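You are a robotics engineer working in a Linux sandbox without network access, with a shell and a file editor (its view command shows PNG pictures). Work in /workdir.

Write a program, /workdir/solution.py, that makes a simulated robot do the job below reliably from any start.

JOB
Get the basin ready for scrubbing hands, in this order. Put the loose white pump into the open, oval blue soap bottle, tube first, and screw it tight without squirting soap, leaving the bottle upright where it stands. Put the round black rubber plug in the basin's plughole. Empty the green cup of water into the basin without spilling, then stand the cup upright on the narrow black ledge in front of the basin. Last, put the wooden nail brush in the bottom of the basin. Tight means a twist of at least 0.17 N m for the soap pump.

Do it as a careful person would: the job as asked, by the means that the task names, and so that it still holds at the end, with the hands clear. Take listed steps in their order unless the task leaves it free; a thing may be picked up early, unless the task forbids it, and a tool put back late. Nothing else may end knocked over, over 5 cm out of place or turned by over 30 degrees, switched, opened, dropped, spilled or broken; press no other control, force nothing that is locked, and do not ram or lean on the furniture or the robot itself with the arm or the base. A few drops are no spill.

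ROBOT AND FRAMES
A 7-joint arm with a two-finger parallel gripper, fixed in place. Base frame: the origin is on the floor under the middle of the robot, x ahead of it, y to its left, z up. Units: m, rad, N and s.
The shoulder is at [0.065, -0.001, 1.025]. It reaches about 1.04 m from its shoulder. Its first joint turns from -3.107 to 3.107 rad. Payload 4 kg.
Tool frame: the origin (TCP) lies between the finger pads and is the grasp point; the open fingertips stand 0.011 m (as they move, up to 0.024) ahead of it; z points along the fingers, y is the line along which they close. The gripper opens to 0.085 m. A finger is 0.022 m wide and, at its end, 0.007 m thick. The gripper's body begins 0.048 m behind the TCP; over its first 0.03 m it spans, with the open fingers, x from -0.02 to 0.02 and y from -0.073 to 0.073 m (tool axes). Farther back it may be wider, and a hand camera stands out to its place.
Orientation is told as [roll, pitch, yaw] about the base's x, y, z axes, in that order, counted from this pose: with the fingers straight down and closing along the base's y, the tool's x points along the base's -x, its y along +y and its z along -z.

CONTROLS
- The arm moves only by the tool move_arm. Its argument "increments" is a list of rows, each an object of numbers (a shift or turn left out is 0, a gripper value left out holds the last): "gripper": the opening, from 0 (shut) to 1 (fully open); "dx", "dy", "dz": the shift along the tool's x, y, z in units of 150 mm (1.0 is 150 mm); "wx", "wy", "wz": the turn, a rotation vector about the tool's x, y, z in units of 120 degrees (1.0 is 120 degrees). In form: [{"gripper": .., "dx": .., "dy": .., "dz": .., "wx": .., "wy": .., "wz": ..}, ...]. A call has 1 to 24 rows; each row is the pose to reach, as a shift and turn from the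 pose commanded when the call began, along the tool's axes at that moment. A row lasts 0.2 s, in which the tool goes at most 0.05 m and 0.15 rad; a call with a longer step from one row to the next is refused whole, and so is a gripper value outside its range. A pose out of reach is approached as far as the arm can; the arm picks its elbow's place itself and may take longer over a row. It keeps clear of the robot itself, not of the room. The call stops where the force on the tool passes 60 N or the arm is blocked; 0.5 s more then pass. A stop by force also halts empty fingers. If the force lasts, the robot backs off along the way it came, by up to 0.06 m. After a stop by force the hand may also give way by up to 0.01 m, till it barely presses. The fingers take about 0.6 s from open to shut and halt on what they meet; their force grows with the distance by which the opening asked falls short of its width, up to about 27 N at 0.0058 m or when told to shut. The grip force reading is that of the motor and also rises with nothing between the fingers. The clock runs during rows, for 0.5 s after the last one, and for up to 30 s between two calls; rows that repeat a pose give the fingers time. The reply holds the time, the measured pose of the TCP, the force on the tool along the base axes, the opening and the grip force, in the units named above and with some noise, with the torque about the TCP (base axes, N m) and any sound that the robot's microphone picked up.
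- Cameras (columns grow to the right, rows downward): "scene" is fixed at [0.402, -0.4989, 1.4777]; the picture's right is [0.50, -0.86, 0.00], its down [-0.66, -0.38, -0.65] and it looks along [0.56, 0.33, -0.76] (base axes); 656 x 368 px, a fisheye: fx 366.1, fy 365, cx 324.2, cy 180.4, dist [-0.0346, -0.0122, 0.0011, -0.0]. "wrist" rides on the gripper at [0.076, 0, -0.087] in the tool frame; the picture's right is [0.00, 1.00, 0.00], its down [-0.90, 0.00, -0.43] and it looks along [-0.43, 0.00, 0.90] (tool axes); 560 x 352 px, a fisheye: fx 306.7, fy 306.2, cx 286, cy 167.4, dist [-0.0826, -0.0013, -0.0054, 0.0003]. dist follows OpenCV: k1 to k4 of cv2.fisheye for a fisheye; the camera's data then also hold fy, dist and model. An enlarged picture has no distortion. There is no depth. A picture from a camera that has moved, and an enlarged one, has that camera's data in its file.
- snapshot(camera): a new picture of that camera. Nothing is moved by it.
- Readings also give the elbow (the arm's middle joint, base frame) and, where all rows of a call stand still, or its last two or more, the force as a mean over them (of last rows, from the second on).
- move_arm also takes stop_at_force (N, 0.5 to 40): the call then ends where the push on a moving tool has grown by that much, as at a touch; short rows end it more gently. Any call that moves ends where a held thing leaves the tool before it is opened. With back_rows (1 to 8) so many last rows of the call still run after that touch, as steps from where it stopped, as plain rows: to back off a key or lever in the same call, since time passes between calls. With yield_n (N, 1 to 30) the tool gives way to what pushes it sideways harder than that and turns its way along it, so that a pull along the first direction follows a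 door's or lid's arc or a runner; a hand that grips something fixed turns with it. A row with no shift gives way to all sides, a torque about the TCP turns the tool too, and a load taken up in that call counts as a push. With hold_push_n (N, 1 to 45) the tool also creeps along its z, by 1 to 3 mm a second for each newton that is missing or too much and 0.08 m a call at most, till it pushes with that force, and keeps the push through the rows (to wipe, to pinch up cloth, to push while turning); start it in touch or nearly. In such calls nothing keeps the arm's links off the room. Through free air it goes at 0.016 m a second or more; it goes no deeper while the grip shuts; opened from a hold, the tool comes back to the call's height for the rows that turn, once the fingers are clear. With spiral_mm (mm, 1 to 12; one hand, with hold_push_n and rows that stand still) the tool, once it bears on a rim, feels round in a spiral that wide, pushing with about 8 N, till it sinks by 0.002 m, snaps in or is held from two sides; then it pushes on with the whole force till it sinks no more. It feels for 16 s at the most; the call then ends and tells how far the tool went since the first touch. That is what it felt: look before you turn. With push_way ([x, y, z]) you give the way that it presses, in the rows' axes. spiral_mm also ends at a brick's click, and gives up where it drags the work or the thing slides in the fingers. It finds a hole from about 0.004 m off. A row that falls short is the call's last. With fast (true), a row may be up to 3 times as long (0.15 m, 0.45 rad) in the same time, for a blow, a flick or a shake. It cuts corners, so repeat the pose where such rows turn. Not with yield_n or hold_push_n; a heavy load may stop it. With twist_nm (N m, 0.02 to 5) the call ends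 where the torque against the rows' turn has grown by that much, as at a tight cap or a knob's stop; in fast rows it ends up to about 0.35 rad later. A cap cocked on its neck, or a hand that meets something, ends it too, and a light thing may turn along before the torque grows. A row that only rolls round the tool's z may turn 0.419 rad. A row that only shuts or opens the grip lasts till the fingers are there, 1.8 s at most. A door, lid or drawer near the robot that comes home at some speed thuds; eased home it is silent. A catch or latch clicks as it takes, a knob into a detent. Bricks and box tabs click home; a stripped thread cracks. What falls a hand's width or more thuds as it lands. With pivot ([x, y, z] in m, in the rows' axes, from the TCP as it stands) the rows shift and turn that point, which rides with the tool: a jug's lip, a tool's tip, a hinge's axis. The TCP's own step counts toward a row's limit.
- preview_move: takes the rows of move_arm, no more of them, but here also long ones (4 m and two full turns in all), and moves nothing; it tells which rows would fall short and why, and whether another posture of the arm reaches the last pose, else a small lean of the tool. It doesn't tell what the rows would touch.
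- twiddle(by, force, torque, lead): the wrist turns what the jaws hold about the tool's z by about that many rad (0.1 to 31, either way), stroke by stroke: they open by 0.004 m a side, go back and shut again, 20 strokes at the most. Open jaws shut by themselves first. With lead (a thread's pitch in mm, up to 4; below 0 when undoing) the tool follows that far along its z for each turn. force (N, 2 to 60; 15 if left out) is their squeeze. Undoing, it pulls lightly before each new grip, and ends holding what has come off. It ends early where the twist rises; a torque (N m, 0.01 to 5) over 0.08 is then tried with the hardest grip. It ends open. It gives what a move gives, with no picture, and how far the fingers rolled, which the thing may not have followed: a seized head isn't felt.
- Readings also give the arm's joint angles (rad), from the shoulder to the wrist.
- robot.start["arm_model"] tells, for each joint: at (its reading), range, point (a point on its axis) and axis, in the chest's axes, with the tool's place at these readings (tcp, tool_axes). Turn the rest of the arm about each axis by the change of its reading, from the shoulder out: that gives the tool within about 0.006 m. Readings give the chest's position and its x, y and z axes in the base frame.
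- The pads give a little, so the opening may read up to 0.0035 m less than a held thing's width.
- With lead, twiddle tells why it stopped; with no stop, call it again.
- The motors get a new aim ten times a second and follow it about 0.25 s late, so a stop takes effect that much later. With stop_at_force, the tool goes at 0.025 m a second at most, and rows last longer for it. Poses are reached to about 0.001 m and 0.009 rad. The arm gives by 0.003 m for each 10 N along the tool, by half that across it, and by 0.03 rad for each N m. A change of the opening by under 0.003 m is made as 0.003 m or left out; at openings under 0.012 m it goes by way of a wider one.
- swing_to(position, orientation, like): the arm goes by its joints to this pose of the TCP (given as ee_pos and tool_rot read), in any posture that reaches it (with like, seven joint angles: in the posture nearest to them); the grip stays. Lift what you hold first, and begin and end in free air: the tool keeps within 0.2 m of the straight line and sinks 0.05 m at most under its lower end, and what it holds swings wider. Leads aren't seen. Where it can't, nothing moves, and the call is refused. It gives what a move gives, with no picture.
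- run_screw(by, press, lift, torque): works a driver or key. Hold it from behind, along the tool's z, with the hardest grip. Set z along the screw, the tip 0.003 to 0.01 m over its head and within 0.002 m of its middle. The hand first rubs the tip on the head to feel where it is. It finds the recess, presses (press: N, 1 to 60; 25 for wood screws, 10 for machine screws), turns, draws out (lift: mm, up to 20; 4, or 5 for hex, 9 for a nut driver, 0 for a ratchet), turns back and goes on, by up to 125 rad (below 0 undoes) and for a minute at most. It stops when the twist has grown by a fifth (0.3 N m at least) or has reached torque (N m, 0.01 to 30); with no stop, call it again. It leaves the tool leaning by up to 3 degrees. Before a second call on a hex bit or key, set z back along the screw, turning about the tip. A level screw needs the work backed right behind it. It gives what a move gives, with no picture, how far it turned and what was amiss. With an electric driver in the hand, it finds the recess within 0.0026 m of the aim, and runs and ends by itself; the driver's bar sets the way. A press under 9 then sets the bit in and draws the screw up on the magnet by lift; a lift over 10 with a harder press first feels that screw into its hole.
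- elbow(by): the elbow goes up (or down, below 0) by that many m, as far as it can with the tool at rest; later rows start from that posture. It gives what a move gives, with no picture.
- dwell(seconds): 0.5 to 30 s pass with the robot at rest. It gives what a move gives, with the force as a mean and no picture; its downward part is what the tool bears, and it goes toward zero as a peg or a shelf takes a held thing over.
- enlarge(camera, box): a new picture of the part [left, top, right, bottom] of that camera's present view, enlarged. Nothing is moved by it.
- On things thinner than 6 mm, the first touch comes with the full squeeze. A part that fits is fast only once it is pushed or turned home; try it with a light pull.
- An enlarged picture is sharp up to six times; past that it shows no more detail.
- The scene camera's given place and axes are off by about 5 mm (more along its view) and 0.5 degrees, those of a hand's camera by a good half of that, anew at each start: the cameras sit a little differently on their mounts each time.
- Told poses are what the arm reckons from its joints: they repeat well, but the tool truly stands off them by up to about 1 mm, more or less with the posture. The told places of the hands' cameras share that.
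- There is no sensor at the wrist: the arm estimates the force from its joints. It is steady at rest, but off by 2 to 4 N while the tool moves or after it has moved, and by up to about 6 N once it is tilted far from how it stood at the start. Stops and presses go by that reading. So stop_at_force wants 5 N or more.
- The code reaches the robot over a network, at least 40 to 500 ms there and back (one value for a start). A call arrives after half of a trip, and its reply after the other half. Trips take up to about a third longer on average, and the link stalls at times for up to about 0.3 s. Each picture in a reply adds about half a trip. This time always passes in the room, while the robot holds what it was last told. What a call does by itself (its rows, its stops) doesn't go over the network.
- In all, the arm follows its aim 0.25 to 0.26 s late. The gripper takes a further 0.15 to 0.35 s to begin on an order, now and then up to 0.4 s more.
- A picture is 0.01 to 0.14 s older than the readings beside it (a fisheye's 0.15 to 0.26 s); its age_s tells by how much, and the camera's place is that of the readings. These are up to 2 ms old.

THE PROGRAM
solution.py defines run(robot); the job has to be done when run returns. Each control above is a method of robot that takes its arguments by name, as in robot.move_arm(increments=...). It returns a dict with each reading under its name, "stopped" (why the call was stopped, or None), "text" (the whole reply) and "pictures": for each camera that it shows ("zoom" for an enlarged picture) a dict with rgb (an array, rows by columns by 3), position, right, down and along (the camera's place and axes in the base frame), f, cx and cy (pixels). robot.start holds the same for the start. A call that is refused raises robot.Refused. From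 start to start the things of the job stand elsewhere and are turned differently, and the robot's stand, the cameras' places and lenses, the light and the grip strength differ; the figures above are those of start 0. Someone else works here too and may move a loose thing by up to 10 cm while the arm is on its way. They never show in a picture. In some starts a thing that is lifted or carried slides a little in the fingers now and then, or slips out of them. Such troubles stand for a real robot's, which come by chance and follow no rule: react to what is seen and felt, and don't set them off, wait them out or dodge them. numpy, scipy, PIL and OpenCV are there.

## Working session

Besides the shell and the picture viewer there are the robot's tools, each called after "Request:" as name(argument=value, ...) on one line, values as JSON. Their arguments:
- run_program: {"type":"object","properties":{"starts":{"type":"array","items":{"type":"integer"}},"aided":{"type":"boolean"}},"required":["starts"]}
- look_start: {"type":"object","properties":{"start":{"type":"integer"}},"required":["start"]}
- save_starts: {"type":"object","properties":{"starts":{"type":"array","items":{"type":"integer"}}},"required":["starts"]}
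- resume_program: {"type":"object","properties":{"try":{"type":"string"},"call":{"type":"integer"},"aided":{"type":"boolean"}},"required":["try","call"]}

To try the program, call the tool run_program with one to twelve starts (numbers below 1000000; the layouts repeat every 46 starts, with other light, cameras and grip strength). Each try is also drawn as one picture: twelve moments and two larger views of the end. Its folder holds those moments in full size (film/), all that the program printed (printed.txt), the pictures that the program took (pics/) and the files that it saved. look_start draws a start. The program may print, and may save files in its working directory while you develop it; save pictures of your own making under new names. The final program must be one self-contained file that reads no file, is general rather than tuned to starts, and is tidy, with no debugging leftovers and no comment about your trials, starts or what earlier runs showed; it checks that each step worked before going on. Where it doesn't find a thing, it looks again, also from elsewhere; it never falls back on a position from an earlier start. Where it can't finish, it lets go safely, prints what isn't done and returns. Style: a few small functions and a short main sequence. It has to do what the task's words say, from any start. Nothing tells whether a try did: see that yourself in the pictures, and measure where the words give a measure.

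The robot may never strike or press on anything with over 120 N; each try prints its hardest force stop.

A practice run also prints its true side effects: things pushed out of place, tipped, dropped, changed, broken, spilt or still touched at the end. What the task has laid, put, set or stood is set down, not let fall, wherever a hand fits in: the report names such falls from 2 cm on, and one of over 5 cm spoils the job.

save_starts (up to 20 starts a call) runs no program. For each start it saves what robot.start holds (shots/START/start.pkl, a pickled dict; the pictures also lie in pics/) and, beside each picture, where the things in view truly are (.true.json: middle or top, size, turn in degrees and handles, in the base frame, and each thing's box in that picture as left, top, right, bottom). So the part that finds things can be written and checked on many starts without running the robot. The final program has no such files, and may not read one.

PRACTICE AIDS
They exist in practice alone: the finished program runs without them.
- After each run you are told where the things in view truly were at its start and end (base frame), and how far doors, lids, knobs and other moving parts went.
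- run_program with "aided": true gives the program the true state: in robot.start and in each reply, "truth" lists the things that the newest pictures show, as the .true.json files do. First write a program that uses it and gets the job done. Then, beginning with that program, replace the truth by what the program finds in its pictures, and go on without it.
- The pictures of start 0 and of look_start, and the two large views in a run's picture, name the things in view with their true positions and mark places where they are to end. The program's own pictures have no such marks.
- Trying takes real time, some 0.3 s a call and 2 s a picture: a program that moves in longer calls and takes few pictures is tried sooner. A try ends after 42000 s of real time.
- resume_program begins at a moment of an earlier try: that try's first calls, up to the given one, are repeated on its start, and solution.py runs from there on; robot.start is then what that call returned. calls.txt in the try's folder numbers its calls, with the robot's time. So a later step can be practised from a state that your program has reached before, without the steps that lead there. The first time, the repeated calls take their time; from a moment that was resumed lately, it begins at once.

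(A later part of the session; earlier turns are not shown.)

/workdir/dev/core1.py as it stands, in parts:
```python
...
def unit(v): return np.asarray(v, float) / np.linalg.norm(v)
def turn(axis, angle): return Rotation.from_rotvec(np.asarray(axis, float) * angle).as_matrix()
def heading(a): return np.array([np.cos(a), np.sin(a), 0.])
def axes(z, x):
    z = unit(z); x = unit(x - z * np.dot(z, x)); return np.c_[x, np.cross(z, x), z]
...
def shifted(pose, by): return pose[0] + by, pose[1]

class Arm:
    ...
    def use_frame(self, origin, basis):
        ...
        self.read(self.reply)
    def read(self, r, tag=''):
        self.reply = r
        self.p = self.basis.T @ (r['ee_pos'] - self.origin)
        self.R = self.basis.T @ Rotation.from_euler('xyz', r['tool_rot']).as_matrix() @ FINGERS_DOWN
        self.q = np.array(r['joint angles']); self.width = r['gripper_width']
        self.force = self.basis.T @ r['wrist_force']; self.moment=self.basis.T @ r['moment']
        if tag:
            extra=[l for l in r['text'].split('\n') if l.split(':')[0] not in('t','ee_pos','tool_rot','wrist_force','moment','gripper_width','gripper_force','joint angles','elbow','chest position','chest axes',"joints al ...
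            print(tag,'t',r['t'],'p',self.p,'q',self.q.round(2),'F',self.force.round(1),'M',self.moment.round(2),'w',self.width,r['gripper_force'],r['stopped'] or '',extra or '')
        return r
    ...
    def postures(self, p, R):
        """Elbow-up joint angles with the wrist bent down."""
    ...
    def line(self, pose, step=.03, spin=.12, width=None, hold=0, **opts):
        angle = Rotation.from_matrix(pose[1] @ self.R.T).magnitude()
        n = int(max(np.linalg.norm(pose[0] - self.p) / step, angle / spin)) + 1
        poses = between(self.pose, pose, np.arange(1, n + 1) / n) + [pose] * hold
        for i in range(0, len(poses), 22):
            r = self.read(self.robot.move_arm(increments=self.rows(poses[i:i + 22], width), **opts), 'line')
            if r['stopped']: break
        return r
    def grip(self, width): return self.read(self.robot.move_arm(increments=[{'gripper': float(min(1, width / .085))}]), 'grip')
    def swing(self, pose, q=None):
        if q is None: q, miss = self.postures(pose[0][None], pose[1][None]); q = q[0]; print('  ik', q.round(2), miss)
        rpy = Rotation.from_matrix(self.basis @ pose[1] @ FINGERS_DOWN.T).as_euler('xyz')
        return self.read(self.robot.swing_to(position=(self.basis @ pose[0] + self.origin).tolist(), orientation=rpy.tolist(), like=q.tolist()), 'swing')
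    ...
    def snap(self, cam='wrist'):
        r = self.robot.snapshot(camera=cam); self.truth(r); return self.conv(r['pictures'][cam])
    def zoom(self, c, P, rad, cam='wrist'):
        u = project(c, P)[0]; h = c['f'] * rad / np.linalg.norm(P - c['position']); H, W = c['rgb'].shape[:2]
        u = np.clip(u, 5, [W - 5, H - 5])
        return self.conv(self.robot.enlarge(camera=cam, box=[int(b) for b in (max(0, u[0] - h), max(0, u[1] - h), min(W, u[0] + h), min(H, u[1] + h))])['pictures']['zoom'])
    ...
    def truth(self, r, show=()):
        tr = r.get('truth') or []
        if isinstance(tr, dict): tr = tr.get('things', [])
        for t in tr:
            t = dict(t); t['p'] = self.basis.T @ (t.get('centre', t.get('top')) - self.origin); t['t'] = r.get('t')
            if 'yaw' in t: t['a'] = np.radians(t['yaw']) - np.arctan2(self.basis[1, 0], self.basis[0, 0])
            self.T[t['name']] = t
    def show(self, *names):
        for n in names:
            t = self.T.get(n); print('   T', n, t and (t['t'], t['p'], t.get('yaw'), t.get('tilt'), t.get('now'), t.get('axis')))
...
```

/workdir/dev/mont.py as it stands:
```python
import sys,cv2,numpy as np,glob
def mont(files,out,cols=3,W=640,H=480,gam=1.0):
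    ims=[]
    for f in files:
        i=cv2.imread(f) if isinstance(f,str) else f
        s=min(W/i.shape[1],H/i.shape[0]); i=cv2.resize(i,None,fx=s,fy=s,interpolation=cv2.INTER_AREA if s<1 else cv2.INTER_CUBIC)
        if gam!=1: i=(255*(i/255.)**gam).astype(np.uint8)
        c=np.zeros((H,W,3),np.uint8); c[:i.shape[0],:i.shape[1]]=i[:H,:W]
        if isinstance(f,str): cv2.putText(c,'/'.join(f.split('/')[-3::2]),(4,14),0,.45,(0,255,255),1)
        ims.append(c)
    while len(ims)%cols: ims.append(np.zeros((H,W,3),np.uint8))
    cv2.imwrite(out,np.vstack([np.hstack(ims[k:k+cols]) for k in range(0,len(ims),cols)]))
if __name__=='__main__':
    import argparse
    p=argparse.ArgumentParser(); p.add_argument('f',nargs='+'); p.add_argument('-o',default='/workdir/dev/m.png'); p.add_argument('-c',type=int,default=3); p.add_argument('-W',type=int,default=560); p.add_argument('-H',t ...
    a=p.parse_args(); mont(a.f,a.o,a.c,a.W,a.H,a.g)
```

Request:
run_program(starts=[1], aided=true)

```text
start 1: the program ran to its end; ended at 51 s after 31 calls; force stops 0; side effects: none; picture: runs/007_start1/film.png
truly, at the start (base frame, m): blue soap bottle middle [0.254, 0.334, 0.805], turned -51.0 degrees; rubber basin plug middle [0.39, 0.233, 0.763], turned -177.0 degrees; plughole top [0.419, 0.514, 0.772], turned -45.0 degrees; plastic cup middle [0.598, -0.011, 0.794], turned 35.0 degrees; white basin middle [0.421, 0.52, 0.808], turned -45.0 degrees; basin ledge top [0.249, 0.348, 0.744], turned -45.0 degrees; nail brush middle [0.153, 0.439, 0.761], turned -49.0 degrees; basin top [0.421, 0.52, 0.78], turned -45.0 degrees; soap pump head middle [0.328, 0.243, 0.755], slid to -0.0 (shut 0.0, open 0.011); soap pump middle [0.3, 0.32, 0.758], turned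 26.0 degrees
truly, at the end (base frame, m): blue soap bottle middle [0.254, 0.334, 0.805], turned -51.0 degrees; rubber basin plug middle [0.39, 0.233, 0.763], turned -177.0 degrees; plughole top [0.419, 0.514, 0.772], turned -45.0 degrees; plastic cup middle [0.598, -0.011, 0.794], turned 35.0 degrees; white basin middle [0.421, 0.52, 0.808], turned -45.0 degrees; basin ledge top [0.249, 0.348, 0.744], turned -45.0 degrees; nail brush middle [0.153, 0.439, 0.761], turned -49.0 degrees; basin top [0.421, 0.52, 0.78], turned -45.0 degrees; soap pump head middle [0.26, 0.353, 0.904], slid to -0.0 (shut 0.0, open 0.011); soap pump middle [0.254, 0.325, 0.826], turned 122.0 degrees; tap knob middle [0.497, 0.59, 1.034], turned to 0.0 degrees (shut 0.0, open 90.0)
truly, parts that move: soap pump head slides from 0 (shut) to 11 (open) mm: -0 at the start, -0 to -0 on the way, -0 at the end; tap knob turns from 0 (shut) to 90 (open) degrees: 0 at the start, 0 to 0 on the way, 0 at the end
ay([ 0.0163, -0.2369,  1.026 ]), None, None, -0.0, [0.0, -0.01, -1.0])
   T blue soap bottle (None, array([ 0.0134, -0.2496,  0.805 ]), -51.0, 0, None, None)
line t 39.3 p [ 0.023  -0.2511  0.9727] q [-0.09  1.78 -2.5   2.29  1.4   1.58  2.81] F [2.8 0.5 0. ] M [0.11 0.46 0.25] w 0.0275 27.3  
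   T soap pump (None, array([ 0.0134, -0.2454,  0.914 ]), 120.0, 0, None, None)
   T soap pump head (None, array([ 0.0148, -0.2369,  0.996 ]), None, None, -0.0, [0.0, 0.0, -1.0])
   T blue soap bottle (None, array([ 0.0134, -0.2496,  0.805 ]), -51.0, 0, None, None)
line t 42.0 p [ 0.0214 -0.2541  0.9271] q [-0.1   1.92 -2.45  2.36  1.49  1.6   2.85] F [ 1.8  0.4 -0.8] M [-0.08  0.21  0.12] w 0.0275 27.0  
   T soap pump (None, array([ 0.012 , -0.2482,  0.868 ]), 120.0, 0, None, None)
   T soap pump head (None, array([ 0.0141, -0.2404,  0.95  ]), None, None, -0.0, [0.0, 0.0, -1.0])
   T blue soap bottle (None, array([ 0.0134, -0.2496,  0.805 ]), -51.0, 0, None, None)
line t 46.5 p [ 0.0211 -0.2536  0.8855] q [-0.21  1.96 -2.24  2.38  1.57  1.46  2.93] F [2.3 0.5 0.3] M [-0.04  0.17  0.28] w 0.0275 26.7 stopped in row 17: the force on the tool changed by as much as was asked; the commanded pose now lies on the row's line, as far along as the tool got ["stopped in row 17: the force on the tool changed by as much as was asked; the commanded pose now lies on the row's line, as far along as the tool got"]
   T soap pump (None, array([ 0.012 , -0.2482,  0.826 ]), 120.0, 0, None, None)
   T soap pump head (None, array([ 0.0134, -0.2397,  0.909 ]), None, None, -0.0, [0.0, 0.0, -1.0])
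   T blue soap bottle (None, array([ 0.0134, -0.2496,  0.805 ]), -51.0, 0, None, None)
grip t 48.4 p [ 0.0211 -0.2536  0.8854] q [-0.21  1.96 -2.24  2.38  1.57  1.46  2.93] F [ 2.3  0.6 -0.2] M [-0.04  0.16  0.28] w 0.05 0.1  
   T soap pump (None, array([ 0.0198, -0.256 ,  0.826 ]), 122.0, 17, None, None)
   T soap pump head (None, array([ 0.0042, -0.2319,  0.904 ]), None, None, -0.0, [0.02, -0.29, -0.96])
   T blue soap bottle (None, array([ 0.0134, -0.2496,  0.805 ]), -51.0, 0, None, None)
line t 50.1 p [ 0.0747 -0.2848  0.9367] q [-0.36  1.86 -2.4   2.34  1.3   1.49  3.  ] F [ 2.3  0.6 -0.2] M [-0.    0.45  0.18] w 0.05 0.1  
   T soap pump (None, array([ 0.0198, -0.256 ,  0.826 ]), 122.0, 17, None, None)
   T soap pump head (None, array([ 0.0042, -0.2319,  0.904 ]), None, None, -0.0, [0.02, -0.29, -0.96])
   T blue soap bottle (None, array([ 0.0134, -0.2496,  0.805 ]), -51.0, 0, None, None)
```

```bash
cd /workdir; d=$(ls -d runs/* | tail -1); cut -c1-260 $d/printed.txt
```

```text
  ik [ 0.81  0.26  0.    1.38 -0.    1.5  -0.03] [0.]
swing t 8.1 p [ 0.0998 -0.1998  1.0999] q [ 0.78  0.26 -0.04  1.38  0.01  1.5  -0.03] F [0.5 0.6 0.7] M [-0.04  0.06  0.02] w 0.0853 0.1  
   T soap pump (None, array([ 0.0559, -0.227 ,  0.758 ]), 26.0, 90, None, None)
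   T soap pump head (None, array([ 0.1301, -0.2616,  0.755 ]), None, None, -0.0, [-0.44, 0.9, 0.0])
   T blue soap bottle (None, array([ 0.0134, -0.2496,  0.805 ]), -51.0, 0, None, None)
  ik [ 0.14  0.46  0.    2.04 -0.78  1.05  2.43] [0.]
swing t 16.2 p [ 0.1478 -0.2582  0.913 ] q [ 0.1   0.46 -0.06  2.05 -0.76  1.03  2.41] F [2.  1.1 0.1] M [-0.09  0.32  0.15] w 0.0853 0.1  
line t 17.7 p [ 0.1476 -0.2591  0.8139] q [ 0.07  0.7  -0.1   2.1  -0.89  0.81  2.66] F [1.4 0.8 0.6] M [-0.11  0.16  0.21] w 0.05 0.0  
line t 21.1 p [ 0.1118 -0.2463  0.7677] q [ 0.12  0.83 -0.17  2.13 -1.06  0.65  2.79] F [1.4 0.3 0.4] M [-0.04  0.15  0.05] w 0.05 0.0  
grip t 22.6 p [ 0.1115 -0.2463  0.7691] q [ 0.12  0.82 -0.17  2.14 -1.06  0.65  2.79] F [2.4 0.6 2.7] M [ 0.02  0.21 -0.14] w 0.0275 26.4  
   T soap pump (None, array([ 0.0559, -0.227 ,  0.758 ]), 26.0, 90, None, None)
   T soap pump head (None, array([ 0.1308, -0.2609,  0.755 ]), None, None, -0.0, [-0.44, 0.9, 0.0])
   T blue soap bottle (None, array([ 0.0134, -0.2496,  0.805 ]), -51.0, 0, None, None)
line t 24.1 p [ 0.1112 -0.2464  0.7966] q [ 0.13  0.74 -0.16  2.14 -1.    0.7   2.7 ] F [ 1.9  0.2 -0.1] M [-0.05  0.32  0.11] w 0.0275 26.8  
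line t 27.4 p [ 0.1517 -0.2451  1.038 ] q [ 0.12  0.27 -0.05  1.81 -0.67  1.35  2.11] F [ 1.2 -0.2 -0.2] M [ 0.01  0.16 -0.04] w 0.0275 26.7  
   T soap pump (None, array([ 0.0955, -0.2256,  1.027 ]), 26.0, 90, None, None)
   T soap pump head (None, array([ 0.1711, -0.2602,  1.024 ]), None, None, -0.0, [-0.44, 0.9, 0.0])
   T blue soap bottle (None, array([ 0.0134, -0.2496,  0.805 ]), -51.0, 0, None, None)
line t 30.8 p [ 0.1514 -0.2447  1.0379] q [-0.67  0.6  -1.28  1.79 -0.15  1.1   3.05] F [ 1.4 -0.4 -0.6] M [0.1  0.06 0.06] w 0.0275 26.9  
line t 33.8 p [ 0.1519 -0.2447  1.0373] q [-0.13  1.78 -2.86  1.97  1.22  1.95  3.06] F [ 2.1  0.8 -1.7] M [-0.04  0.52  0.03] w 0.0275 26.1  
   T soap pump (None, array([ 0.1414, -0.239 ,  0.978 ]), 120.0, 0, None, None)
   T soap pump head (None, array([ 0.1442, -0.2305,  1.06  ]), None, None, -0.0, [0.0, -0.01, -1.0])
   T blue soap bottle (None, array([ 0.0134, -0.2496,  0.805 ]), -51.0, 0, None, None)
tip [-0.0099  0.0011 -0.1216]
line t 36.9 p [ 0.0235 -0.2512  1.0032] q [-0.08  1.71 -2.54  2.24  1.35  1.59  2.79] F [ 3.   1.6 -0.8] M [-0.02  0.59  0.08] w 0.0275 26.3  
   T soap pump (None, array([ 0.0141, -0.2461,  0.944 ]), 120.0, 0, None, None)
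   T soap pump head (None, array([ 0.0163, -0.2369,  1.026 ]), None, None, -0.0, [0.0, -0.01, -1.0])
   T blue soap bottle (None, array([ 0.0134, -0.2496,  0.805 ]), -51.0, 0, None, None)
line t 39.3 p [ 0.023  -0.2511  0.9727] q [-0.09  1.78 -2.5   2.29  1.4   1.58  2.81] F [2.8 0.5 0. ] M [0.11 0.46 0.25] w 0.0275 27.3  
   T soap pump (None, array([ 0.0134, -0.2454,  0.914 ]), 120.0, 0, None, None)
   T soap pump head (None, array([ 0.0148, -0.2369,  0.996 ]), None, None, -0.0, [0.0, 0.0, -1.0])
   T blue soap bottle (None, array([ 0.0134, -0.2496,  0.805 ]), -51.0, 0, None, None)
line t 42.0 p [ 0.0214 -0.2541  0.9271] q [-0.1   1.92 -2.45  2.36  1.49  1.6   2.85] F [ 1.8  0.4 -0.8] M [-0.08  0.21  0.12] w 0.0275 27.0  
   T soap pump (None, array([ 0.012 , -0.2482,  0.868 ]), 120.0, 0, None, None)
   T soap pump head (None, array([ 0.0141, -0.2404,  0.95  ]), None, None, -0.0, [0.0, 0.0, -1.0])
   T blue soap bottle (None, array([ 0.0134, -0.2496,  0.805 ]), -51.0, 0, None, None)
line t 46.5 p [ 0.0211 -0.2536  0.8855] q [-0.21  1.96 -2.24  2.38  1.57  1.46  2.93] F [2.3 0.5 0.3] M [-0.04  0.17  0.28] w 0.0275 26.7 stopped in row 17: the force on the tool changed by as much as was asked; the commanded pose now lies on the row's line, a
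   T soap pump (None, array([ 0.012 , -0.2482,  0.826 ]), 120.0, 0, None, None)
   T soap pump head (None, array([ 0.0134, -0.2397,  0.909 ]), None, None, -0.0, [0.0, 0.0, -1.0])
   T blue soap bottle (None, array([ 0.0134, -0.2496,  0.805 ]), -51.0, 0, None, None)
grip t 48.4 p [ 0.0211 -0.2536  0.8854] q [-0.21  1.96 -2.24  2.38  1.57  1.46  2.93] F [ 2.3  0.6 -0.2] M [-0.04  0.16  0.28] w 0.05 0.1  
   T soap pump (None, array([ 0.0198, -0.256 ,  0.826 ]), 122.0, 17, None, None)
   T soap pump head (None, array([ 0.0042, -0.2319,  0.904 ]), None, None, -0.0, [0.02, -0.29, -0.96])
   T blue soap bottle (None, array([ 0.0134, -0.2496,  0.805 ]), -51.0, 0, None, None)
line t 50.1 p [ 0.0747 -0.2848  0.9367] q [-0.36  1.86 -2.4   2.34  1.3   1.49  3.  ] F [ 2.3  0.6 -0.2] M [-0.    0.45  0.18] w 0.05 0.1  
   T soap pump (None, array([ 0.0198, -0.256 ,  0.826 ]), 122.0, 17, None, None)
   T soap pump head (None, array([ 0.0042, -0.2319,  0.904 ]), None, None, -0.0, [0.02, -0.29, -0.96])
   T blue soap bottle (None, array([ 0.0134, -0.2496,  0.805 ]), -51.0, 0, None, None)
```

```bash
cd /workdir; d=runs/007_start1; ls $d/pics/*.png | sed 's/.*\///' | tr '\n' ' '; python3 dev/mont.py $(ls $d/pics/*.png | tail -n +4) -c 4 -g 0.7 -W 480 -H 400
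```

```text
000_scene.png 000_wrist.png 003_wrist.png 007_wrist.png 011_wrist.png 014_wrist.png 018_wrist.png 021_wrist.png 022_zoom.png 024_wrist.png 027_wrist.png 028_zoom.png 030_wrist.png 031_zoom.png 034_wrist.png 035_zoom.png 037_wrist.png 038_zoom.png 
```

View /workdir/dev/m.png

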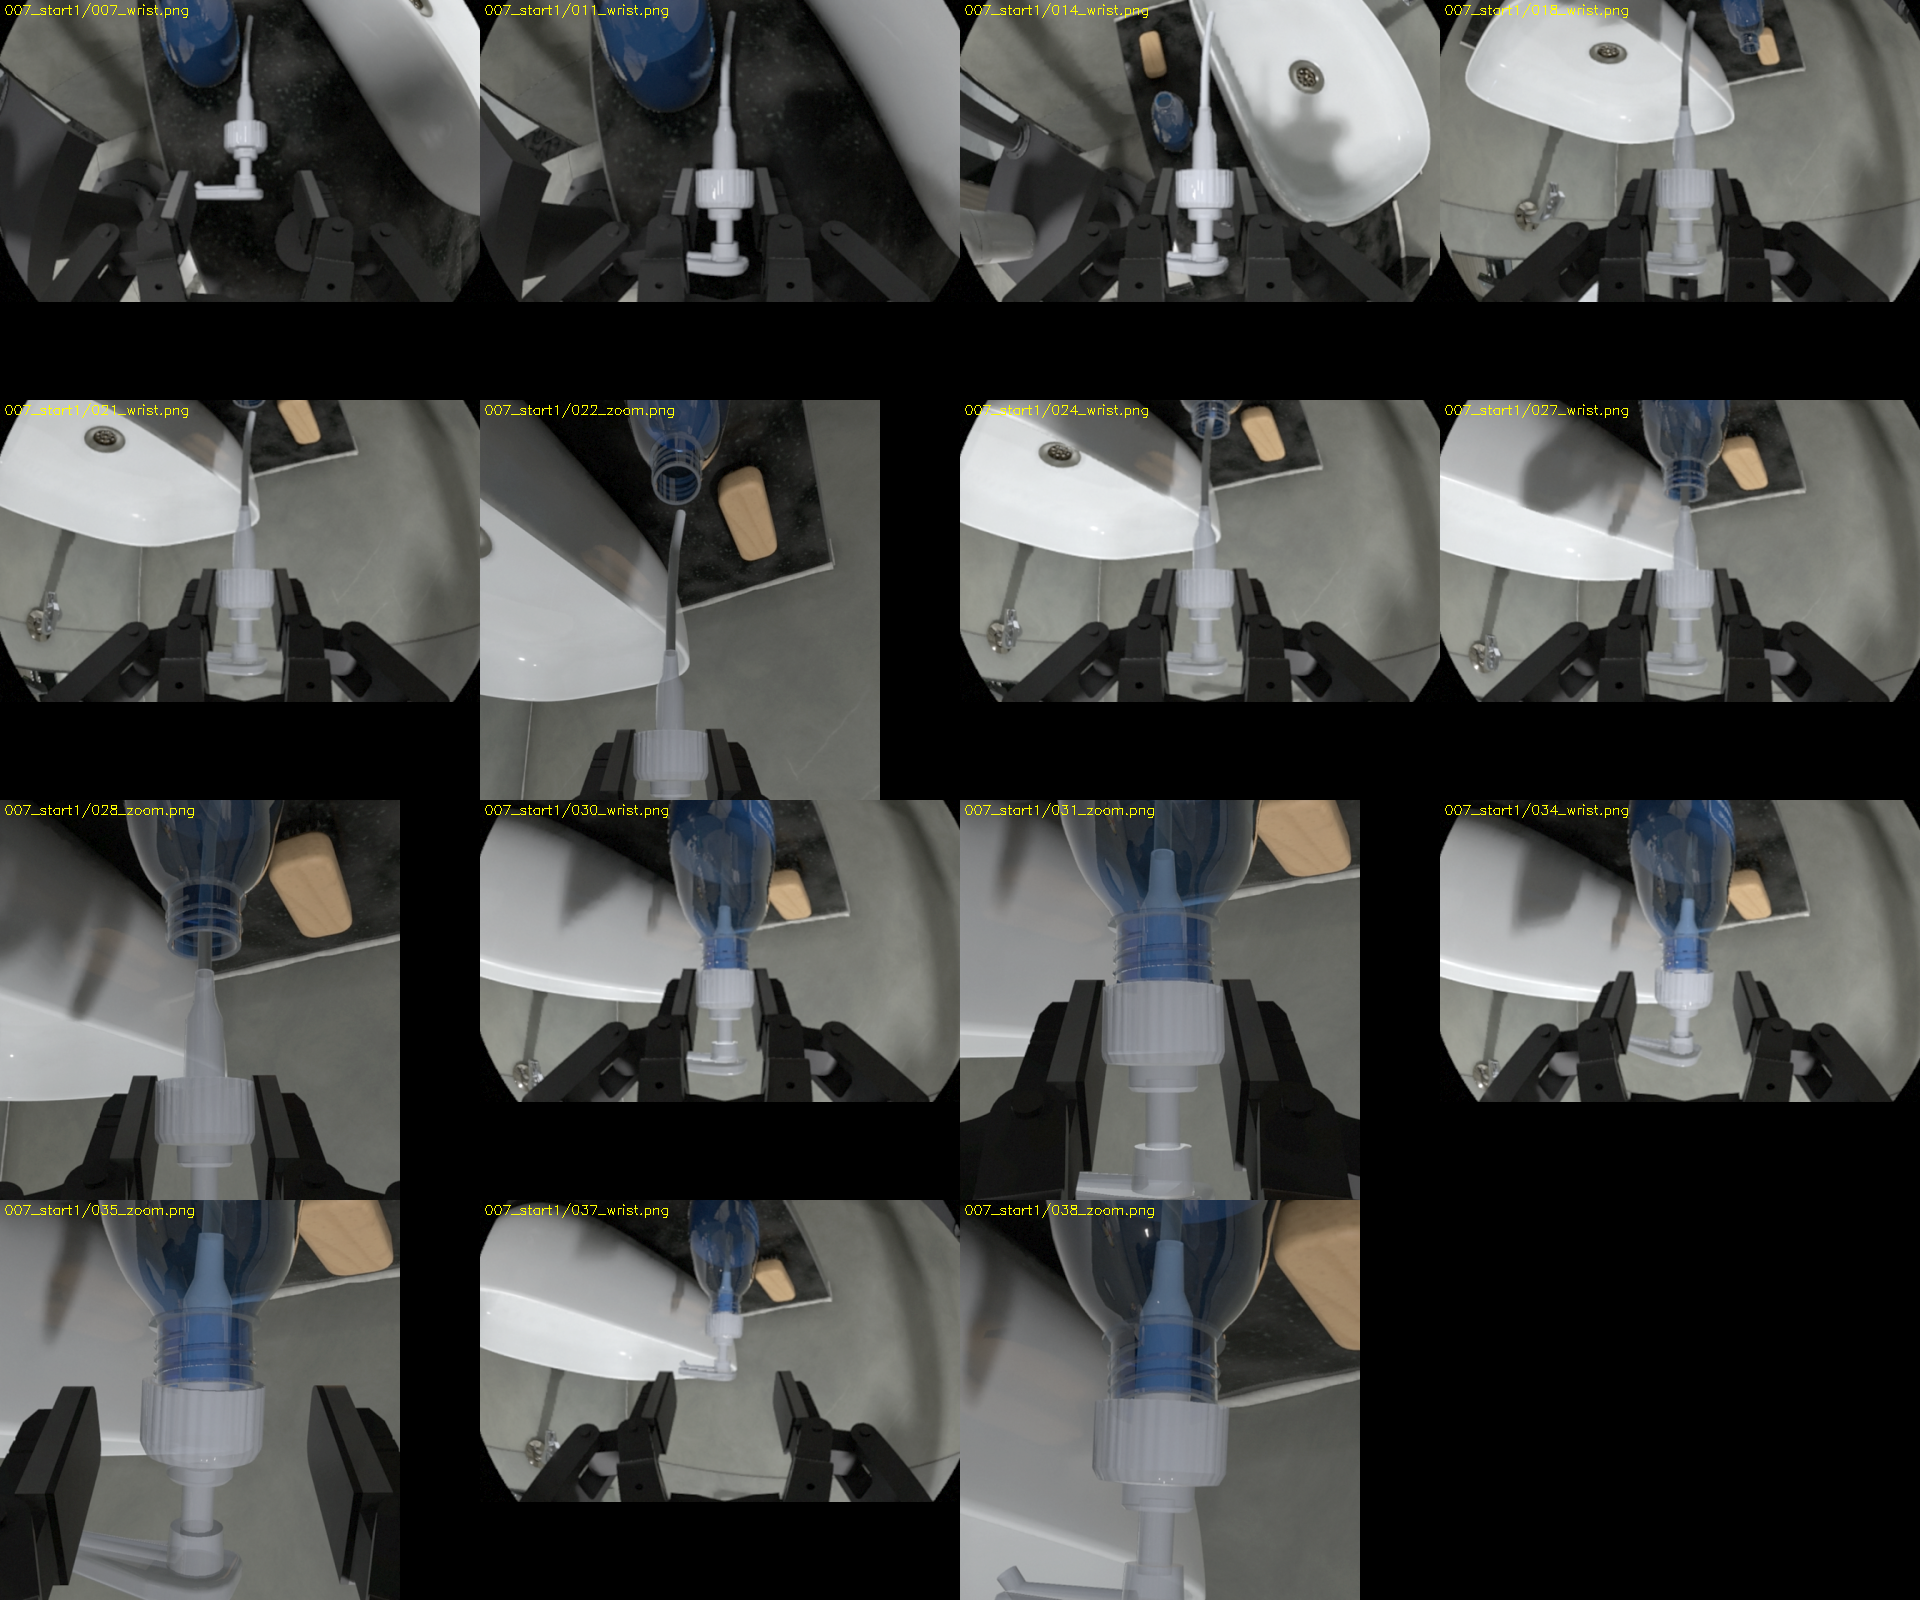

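```bash
cd /workdir; cat > dev/e3.py <<'E'
def setup(robot):
    a=Arm(robot); a.truth(robot.start)
    b=a.T['white basin']; a.use_frame(np.array([*b['centre'][:2],0]),turn(Z,np.radians(b['yaw']))); a.T={}; a.truth(robot.start); return a
PUMP=('soap pump','soap pump head','blue soap bottle')
def run(robot):
    a=setup(robot)
    ax=unit([-.947,.325,0]); collar=np.array([.056,-.227,.7585])-.047*ax
    th=np.radians(40); R=axes(ax*np.sin(th)-Z*np.cos(th),Z)
    G=(collar-R@[.002,0,.0135]+.001*Z,R)
    a.swing(shifted(G,-R[:,2]*.06+Z*.1)); a.line(shifted(G,-R[:,2]*.06),width=.05)
    a.line(G,step=.01,hold=1); a.grip(0); c=a.snap(); a.show(*PUMP)
    a.line(shifted(G,Z*.03-ax*.0),step=.01); a.line(shifted(G,Z*.27+.04*X))
    R1=turn(R[:,2],1.5)@R
    a.line((a.p,R1),spin=.14)
    R2=axes(heading(np.radians(215))*np.cos(th)-Z*np.sin(th),-Z)
    a.line((a.p,R2),spin=.14)
    neck=np.array([.0132,-.2498,.866])
    off=R2@[.002,0,.0135]
    a.line((neck+Z*.125-off,R2),hold=2); c=a.snap(); a.show(*PUMP)
    off=a.T['soap pump']['p']+.047*Z-a.p; print('off',R2.T@off)
    a.line((neck+Z*.025-off,R2),step=.015,hold=2); c=a.snap(); a.show(*PUMP)
    off=a.T['soap pump']['p']+.047*Z-a.p; print('off',R2.T@off)
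    a.line((neck+Z*.015-off,R2),step=.015,hold=2); c=a.snap(); a.show(*PUMP)
    a.line((neck-Z*.01-off,R2),step=.003,stop_at_force=5); c=a.snap(); a.show(*PUMP); a.zoom(c,neck,.03)
    for k in range(3):
        T=turn(Z,-.45); ctr=a.p+off; off=T@off
        a.line((ctr-off,T@a.R),spin=.06,hold_push_n=6,push_way=(a.R.T@-Z).tolist()); c=a.snap(); a.show(*PUMP)
    a.zoom(c,neck,.03)
    a.grip(.05); c=a.snap(); a.show(*PUMP); a.zoom(c,neck,.03)
    a.line(shifted(a.pose,-a.R[:,2]*.08)); c=a.snap(); a.show(*PUMP)
E
cat dev/core1.py dev/e3.py > solution.py; cat > dev/last.sh <<'E'
#!/bin/bash
cd /workdir; d=$(ls -d runs/* | tail -1); echo $d; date; sed 's/array(//g; s/None, //g; s/\["stopped in row.*//' $d/printed.txt | cut -c1-${1:-250}
E
chmod +x dev/last.sh; sed -i "s/^    def read(self, r, tag=''):/    def read(self, r, tag=''):/" dev/core1.py
cat >> dev/core1.py <<'E'
import sys, atexit
E

```

```text
(no output)
```

Request:
run_program(starts=[1], aided=true)

```text
start 1: the program ran to its end; ended at 38 s after 30 calls; force stops 0; side effects: none; picture: runs/008_start1/film.png
truly, at the start (base frame, m): blue soap bottle middle [0.254, 0.334, 0.805], turned -51.0 degrees; rubber basin plug middle [0.39, 0.233, 0.763], turned -177.0 degrees; plughole top [0.419, 0.514, 0.772], turned -45.0 degrees; plastic cup middle [0.598, -0.011, 0.794], turned 35.0 degrees; white basin middle [0.421, 0.52, 0.808], turned -45.0 degrees; basin ledge top [0.249, 0.348, 0.744], turned -45.0 degrees; nail brush middle [0.153, 0.439, 0.761], turned -49.0 degrees; basin top [0.421, 0.52, 0.78], turned -45.0 degrees; soap pump head middle [0.328, 0.243, 0.755], slid to -0.0 (shut 0.0, open 0.011); soap pump middle [0.3, 0.32, 0.758], turned 26.0 degrees
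truly, at the end (base frame, m): blue soap bottle middle [0.256, 0.333, 0.805], turned -56.0 degrees; rubber basin plug middle [0.39, 0.233, 0.763], turned -177.0 degrees; plughole top [0.419, 0.514, 0.772], turned -45.0 degrees; plastic cup middle [0.598, -0.011, 0.794], turned 35.0 degrees; white basin middle [0.421, 0.52, 0.808], turned -45.0 degrees; basin ledge top [0.249, 0.348, 0.744], turned -45.0 degrees; nail brush middle [0.153, 0.439, 0.761], turned -49.0 degrees; basin top [0.421, 0.52, 0.78], turned -45.0 degrees; soap pump head middle [0.264, 0.337, 0.899], slid to -0.0 (shut 0.0, open 0.011); soap pump middle [0.256, 0.333, 0.817], turned 112.0 degrees; tap knob middle [0.497, 0.59, 1.034], turned to 0.0 degrees (shut 0.0, open 90.0)
truly, parts that move: soap pump head slides from 0 (shut) to 11 (open) mm: -0 at the start, -0 to -0 on the way, -0 at the end; tap knob turns from 0 (shut) to 90 (open) degrees: 0 at the start, 0 to 0 on the way, 0 at the end
 now lies on the row's line, as far along as the tool got"]
   T soap pump (None, array([ 0.0134, -0.2496,  0.829 ]), -174.0, 0, None, None)
   T soap pump head (None, array([ 0.0071, -0.2447,  0.911 ]), None, None, -0.0, [0.0, 0.0, -1.0])
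   T blue soap bottle (None, array([ 0.0134, -0.2496,  0.805 ]), -51.0, 0, None, None)
line t 29.1 p [ 0.0257 -0.2487  0.8763] q [ 0.6   0.72  0.24  1.89 -0.9   1.32 -0.41] F [-0.3  0.3  0.4] M [-0.1  -0.11  0.02] w 0.0275 27.2  
   T soap pump (None, array([ 0.0141, -0.2503,  0.819 ]), 159.0, 0, None, None)
   T soap pump head (None, array([ 0.0106, -0.2425,  0.902 ]), None, None, -0.0, [0.0, 0.0, -1.0])
   T blue soap bottle (None, array([ 0.0134, -0.251 ,  0.805 ]), -51.0, 0, None, None)
line t 31.6 p [ 0.0245 -0.2534  0.8739] q [ 0.53  0.61  0.25  2.24 -1.25  1.1  -0.31] F [ 2.1 -0.3  6.2] M [ 0.08  0.57 -0.02] w 0.0275 26.7  
   T soap pump (None, array([ 0.0134, -0.2496,  0.817 ]), 134.0, 1, None, None)
   T soap pump head (None, array([ 0.0127, -0.2418,  0.899 ]), None, None, -0.0, [0.01, 0.0, -1.0])
   T blue soap bottle (None, array([ 0.0134, -0.2496,  0.805 ]), -55.0, 1, None, None)
line t 33.9 p [ 0.0245 -0.2567  0.8739] q [ 0.55  0.55  0.25  2.54 -1.73  0.99 -0.11] F [4.7 0.8 3.7] M [-0.03  0.4  -0.03] w 0.0275 26.8  ['out of reach, approached as far as the arm can: row 7 (row 7: joint 4 at its end (1 is at the shoulder); short by 0.0 m and 0.017 rad)']
   T soap pump (None, array([ 0.0156, -0.2489,  0.817 ]), 112.0, 1, None, None)
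   T soap pump head (None, array([ 0.0177, -0.2411,  0.899 ]), None, None, -0.0, [0.01, 0.0, -1.0])
   T blue soap bottle (None, array([ 0.0156, -0.2489,  0.805 ]), -57.0, 1, None, None)
grip t 36.0 p [ 0.0235 -0.2565  0.8738] q [ 0.38  0.54  0.02  2.53 -1.76  0.88 -0.08] F [ 3.4  0.7 -0.5] M [0.07 0.37 0.31] w 0.05 0.0  
   T soap pump (None, array([ 0.0156, -0.2489,  0.817 ]), 112.0, 0, None, None)
   T soap pump head (None, array([ 0.0184, -0.2404,  0.899 ]), None, None, -0.0, [0.0, 0.0, -1.0])
   T blue soap bottle (None, array([ 0.0156, -0.2489,  0.805 ]), -56.0, 0, None, None)
line t 37.7 p [ 0.0709 -0.2953  0.9221] q [ 0.11  0.34  0.01  2.51 -1.32  0.92 -0.37] F [ 2.5  0.8 -0.4] M [-0.07  0.3   0.12] w 0.05 0.1  
   T soap pump (None, array([ 0.0156, -0.2489,  0.817 ]), 112.0, 0, None, None)
   T soap pump head (None, array([ 0.0184, -0.2404,  0.899 ]), None, None, -0.0, [0.0, 0.0, -1.0])
   T blue soap bottle (None, array([ 0.0156, -0.2489,  0.805 ]), -56.0, 0, None, None)
```

```bash
/workdir/dev/last.sh | grep -v "pump head" | head -34
```

```text
runs/008_start1
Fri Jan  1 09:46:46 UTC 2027
  ik [ 0.14  0.45  0.    2.04 -0.78  1.05  2.42] [0.]
swing t 3.6 p [ 0.1466 -0.2579  0.9143] q [ 0.12  0.46 -0.04  2.04 -0.77  1.04  2.41] F [2.1 0.2 1.4] M [-0.18  0.13  0.13] w 0.0853 0.1  
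line t 5.1 p [ 0.1467 -0.2581  0.8143] q [ 0.08  0.7  -0.09  2.1  -0.9   0.81  2.66] F [1.9 1.2 0.3] M [-0.17  0.24  0.14] w 0.05 0.2  
line t 7.2 p [ 0.1096 -0.2459  0.7687] q [ 0.12  0.82 -0.18  2.14 -1.06  0.64  2.78] F [1.8 0.6 0.4] M [-0.17  0.18  0.14] w 0.05 0.1  
grip t 9.0 p [ 0.1097 -0.2456  0.769 ] q [ 0.12  0.82 -0.18  2.14 -1.06  0.64  2.78] F [2.2 0.9 0.6] M [-0.11  0.2   0.2 ] w 0.0275 26.7  
   T soap pump ([ 0.0559, -0.227 ,  0.758 ]), 26.0, 90, None)
   T blue soap bottle ([ 0.0134, -0.2496,  0.805 ]), -51.0, 0, None)
line t 10.4 p [ 0.1105 -0.2458  0.7986] q [ 0.12  0.74 -0.16  2.14 -1.    0.7   2.7 ] F [ 1.6  0.9 -0.1] M [-0.08  0.34  0.13] w 0.0275 26.5  
line t 13.1 p [ 0.1494 -0.2456  1.0393] q [ 0.12  0.27 -0.05  1.82 -0.67  1.34  2.11] F [ 1.1  0.2 -0.5] M [0.03 0.3  0.01] w 0.0275 27.0  
line t 15.9 p [ 0.1493 -0.2458  1.039 ] q [ 0.29  0.26  0.17  1.82 -0.71  1.39  0.65] F [ 0.5 -0.4 -0.4] M [0.13 0.11 0.01] w 0.0275 26.8  
line t 18.4 p [ 0.1498 -0.2452  1.0384] q [ 0.49  0.7   0.26  1.24 -0.52  2.03 -0.44] F [-0.4  0.5  1.4] M [-0.13 -0.17  0.04] w 0.0275 26.8  
line t 20.4 p [ 0.0202 -0.2452  1.002 ] q [ 0.72  0.65  0.22  1.47 -0.64  1.78 -0.55] F [0.1 0.8 0.9] M [-0.05 -0.13  0.12] w 0.0275 27.0  
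   T soap pump ([ 0.0106, -0.251 ,  0.944 ]), -175.0, 0, None)
   T blue soap bottle ([ 0.0134, -0.2496,  0.805 ]), -51.0, 0, None)
off [ 0.0012 -0.0007  0.0156]
line t 23.1 p [ 0.0223 -0.2441  0.9016] q [ 0.7   0.8   0.2   1.55 -0.64  1.59 -0.42] F [0.1 1.7 1. ] M [-0.19 -0.15  0.22] w 0.0275 26.8  
   T soap pump ([ 0.0127, -0.2503,  0.844 ]), -174.0, 0, None)
   T blue soap bottle ([ 0.0134, -0.2496,  0.805 ]), -51.0, 0, None)
off [ 0.0008 -0.0004  0.0156]
line t 24.6 p [ 0.0226 -0.2437  0.8918] q [ 0.7   0.82  0.2   1.56 -0.65  1.57 -0.41] F [0.4 0.4 1. ] M [0.09 0.05 0.26] w 0.0275 26.8  
   T soap pump ([ 0.0127, -0.2503,  0.834 ]), -174.0, 0, None)
   T blue soap bottle ([ 0.0134, -0.2496,  0.805 ]), -51.0, 0, None)
line t 26.3 p [ 0.0228 -0.2435  0.8857] q [ 0.7   0.83  0.19  1.56 -0.65  1.56 -0.4 ] F [ 0.3 -0.1 -0.3] M [0.04 0.02 0.05] w 0.0275 26.8 stopped in row 4: the force on the tool changed by as much as was asked; the commanded pose now lies on the row'
   T soap pump ([ 0.0134, -0.2496,  0.829 ]), -174.0, 0, None)
   T blue soap bottle ([ 0.0134, -0.2496,  0.805 ]), -51.0, 0, None)
line t 29.1 p [ 0.0257 -0.2487  0.8763] q [ 0.6   0.72  0.24  1.89 -0.9   1.32 -0.41] F [-0.3  0.3  0.4] M [-0.1  -0.11  0.02] w 0.0275 27.2  
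   T soap pump ([ 0.0141, -0.2503,  0.819 ]), 159.0, 0, None)
   T blue soap bottle ([ 0.0134, -0.251 ,  0.805 ]), -51.0, 0, None)
line t 31.6 p [ 0.0245 -0.2534  0.8739] q [ 0.53  0.61  0.25  2.24 -1.25  1.1  -0.31] F [ 2.1 -0.3  6.2] M [ 0.08  0.57 -0.02] w 0.0275 26.7  
   T soap pump ([ 0.0134, -0.2496,  0.817 ]), 134.0, 1, None)
   T blue soap bottle ([ 0.0134, -0.2496,  0.805 ]), -55.0, 1, None)
line t 33.9 p [ 0.0245 -0.2567  0.8739] q [ 0.55  0.55  0.25  2.54 -1.73  0.99 -0.11] F [4.7 0.8 3.7] M [-0.03  0.4  -0.03] w 0.0275 26.8  ['out of reach, approached as far as the arm can: row 7 (row 7: joint 4 at its end (1 is at the shoulder); shor
```

```bash
cd /workdir; cat >> dev/core1.py <<'E'
PUMP=('soap pump','blue soap bottle')
def setup(robot,O=None,yaw=-45):
    a=Arm(robot); a.truth(robot.start)
    if O is None: b=a.T['white basin']; O=b['centre'][:2]; yaw=b['yaw']
    a.use_frame(np.array([*O,0]),turn(Z,np.radians(yaw))); a.T={}; a.truth(robot.start); return a
def show(self,*names):
    print('      T '+' | '.join('%s %s yaw %s tilt %s %s'%(n,t['p'],t.get('yaw'),t.get('tilt'),t.get('now','')) for n in names for t in [self.T.get(n)] if t))
Arm.show=show
E
cat > dev/e4.py <<'E'
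def run(robot):
    a=setup(robot,(.421,.520))
    ctr=np.array([.0156,-.2489,.864]); az=np.radians(112-45)+np.pi
    a.line(shifted(a.pose,Z*.1))
    az=np.radians(112-45)
    R=axes(-Z,heading(az+np.pi))
    q,_=a.postures((ctr+Z*.1)[None],R[None]); print(q)
    if q[0,6]<0: R=axes(-Z,heading(az))
    a.swing((ctr+Z*.12,R)); c=a.snap(); a.show(*PUMP)
    for stroke in range(4):
        a.line((ctr+Z*.013,R),width=.05,hold=1); a.grip(0); c=a.snap(); a.show(*PUMP)
        for k in range(4):
            r=a.line((a.p,turn(Z,-np.pi/4)@a.R),spin=.15,hold_push_n=[2,10,15,15][stroke],twist_nm=.3); c=a.snap(); a.show(*PUMP)
            if r['stopped']: break
        a.grip(.05); c=a.snap(); a.show(*PUMP)
        if r['stopped']: break
        ctr=a.T['soap pump']['p']+.047*Z
        a.line((ctr+Z*.08,a.R)); a.line((a.p,turn(Z,np.pi/2)@a.R),spin=.14); a.line((a.p,R),spin=.14)
    a.line(shifted(a.pose,Z*.1)); c=a.snap(); a.show(*PUMP)
E
cat dev/core1.py dev/e4.py > solution.py; tail -2 runs/008_start1/calls.txt
```

```text
29 37.7 s move_arm
30 37.9 s snapshot
```

Request:
resume_program(try="runs/008_start1", call=30, aided=true)

```text
start 1: the program ran to its end; ended at 140 s after 69 calls; force stops 0; side effects: none; picture: runs/009_start1/film.png
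truly, at the start (base frame, m): blue soap bottle middle [0.254, 0.334, 0.805], turned -51.0 degrees; rubber basin plug middle [0.39, 0.233, 0.763], turned -177.0 degrees; plughole top [0.419, 0.514, 0.772], turned -45.0 degrees; plastic cup middle [0.598, -0.011, 0.794], turned 35.0 degrees; white basin middle [0.421, 0.52, 0.808], turned -45.0 degrees; basin ledge top [0.249, 0.348, 0.744], turned -45.0 degrees; nail brush middle [0.153, 0.439, 0.761], turned -49.0 degrees; basin top [0.421, 0.52, 0.78], turned -45.0 degrees; soap pump head middle [0.328, 0.243, 0.755], slid to -0.0 (shut 0.0, open 0.011); soap pump middle [0.3, 0.32, 0.758], turned 26.0 degrees
truly, at the end (base frame, m): blue soap bottle middle [0.26, 0.338, 0.805], turned 75.0 degrees; rubber basin plug middle [0.39, 0.233, 0.763], turned -177.0 degrees; plughole top [0.419, 0.514, 0.772], turned -45.0 degrees; plastic cup middle [0.598, -0.011, 0.794], turned 35.0 degrees; white basin middle [0.421, 0.52, 0.808], turned -45.0 degrees; basin ledge top [0.249, 0.348, 0.744], turned -45.0 degrees; nail brush middle [0.153, 0.439, 0.761], turned -49.0 degrees; basin top [0.421, 0.52, 0.78], turned -45.0 degrees; soap pump head middle [0.267, 0.342, 0.895], slid to -0.0 (shut 0.0, open 0.011); soap pump middle [0.26, 0.338, 0.813], turned 117.0 degrees; tap knob middle [0.497, 0.59, 1.034], turned to 0.0 degrees (shut 0.0, open 90.0)
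truly, parts that move: soap pump head slides from 0 (shut) to 11 (open) mm: -0 at the start, -0 to -0 on the way, -0 at the end; tap knob turns from 0 (shut) to 90 (open) degrees: 0 at the start, 0 to 0 on the way, 0 at the end
  0.2  0.5] M [-0.06  0.12  0.11] w 0.0504 0.1  
line t 117.7 p [ 0.0156 -0.2452  0.8734] q [ 1.18  0.42  0.18  1.96 -0.1   0.78  2.59] F [-0.1  2.   1.1] M [-0.4   0.09  0.13] w 0.0504 0.1  
grip t 119.6 p [ 0.0151 -0.2451  0.8736] q [ 1.18  0.42  0.18  1.95 -0.1   0.78  2.59] F [0.4 1.5 1.1] M [-0.14  0.14  0.38] w 0.0283 26.9  
      T soap pump [ 0.0148 -0.2454  0.813 ] yaw -67.0 tilt 0  | blue soap bottle [ 0.0148 -0.2454  0.805 ] yaw -158.0 tilt 0 
line t 121.7 p [ 0.0151 -0.2448  0.8734] q [ 1.3   0.43  0.35  1.96 -0.2   0.79  1.92] F [ 0.4 -1.8 15.3] M [ 0.11 -0.11  0.42] w 0.0283 26.9  
      T soap pump [ 0.0148 -0.2454  0.813 ] yaw -112.0 tilt 0  | blue soap bottle [ 0.0148 -0.2454  0.805 ] yaw -160.0 tilt 0 
line t 123.8 p [ 0.0144 -0.2432  0.8728] q [ 1.41  0.45  0.52  1.96 -0.31  0.81  1.25] F [ 0.4  0.4 13.7] M [-0.06  0.24  0.28] w 0.0283 26.9  
      T soap pump [ 0.0141 -0.2432  0.813 ] yaw -156.0 tilt 0  | blue soap bottle [ 0.0141 -0.2432  0.805 ] yaw 160.0 tilt 0 
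line t 125.9 p [ 0.0144 -0.2438  0.8721] q [ 1.54  0.48  0.7   1.97 -0.43  0.83  0.58] F [ 1.2  1.1 13.6] M [-0.02  0.3   0.32] w 0.0283 26.7  
      T soap pump [ 0.0141 -0.2432  0.813 ] yaw 161.0 tilt 0  | blue soap bottle [ 0.0141 -0.2432  0.805 ] yaw 118.0 tilt 0 
line t 128.0 p [ 0.0144 -0.2432  0.8715] q [ 1.66  0.54  0.89  1.98 -0.55  0.87 -0.09] F [-1.  -0.1 15.5] M [-0.15  0.01  0.08] w 0.0283 27.1  
      T soap pump [ 0.0148 -0.2425  0.813 ] yaw 117.0 tilt 0  | blue soap bottle [ 0.0148 -0.2425  0.805 ] yaw 75.0 tilt 0 
grip t 130.0 p [ 0.0147 -0.2425  0.8716] q [ 1.66  0.54  0.89  1.98 -0.55  0.87 -0.09] F [-1.8  0.6  0. ] M [-0.23 -0.24  0.12] w 0.0504 0.0  
      T soap pump [ 0.0148 -0.2425  0.813 ] yaw 117.0 tilt 0  | blue soap bottle [ 0.0148 -0.2425  0.805 ] yaw 75.0 tilt 0 
line t 131.6 p [ 0.015  -0.2454  0.9334] q [ 1.74  0.43  0.96  1.89 -0.41  1.03 -0.22] F [-0.1  0.4  0.3] M [-0.21  0.01  0.03] w 0.0504 0.1  
line t 134.7 p [ 0.0154 -0.2445  0.9334] q [ 1.43  0.34  0.52  1.88 -0.21  0.97  1.14] F [-1.   1.1  0.5] M [-0.23 -0.1   0.12] w 0.0504 0.1  
line t 137.8 p [ 0.0148 -0.245   0.9332] q [ 1.19  0.32  0.2   1.87 -0.07  0.96  2.56] F [-0.9 -0.1  0.6] M [ 0.08 -0.04  0.19] w 0.0504 0.1  
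line t 139.2 p [ 0.0153 -0.2453  1.0336] q [ 1.18  0.21  0.17  1.66 -0.03  1.27  2.52] F [-0.2  0.5 -0.4] M [-0.06  0.08  0.07] w 0.0504 0.0  
      T soap pump [ 0.0148 -0.2425  0.813 ] yaw 117.0 tilt 0  | blue soap bottle [ 0.0148 -0.2425  0.805 ] yaw 75.0 tilt 0
```

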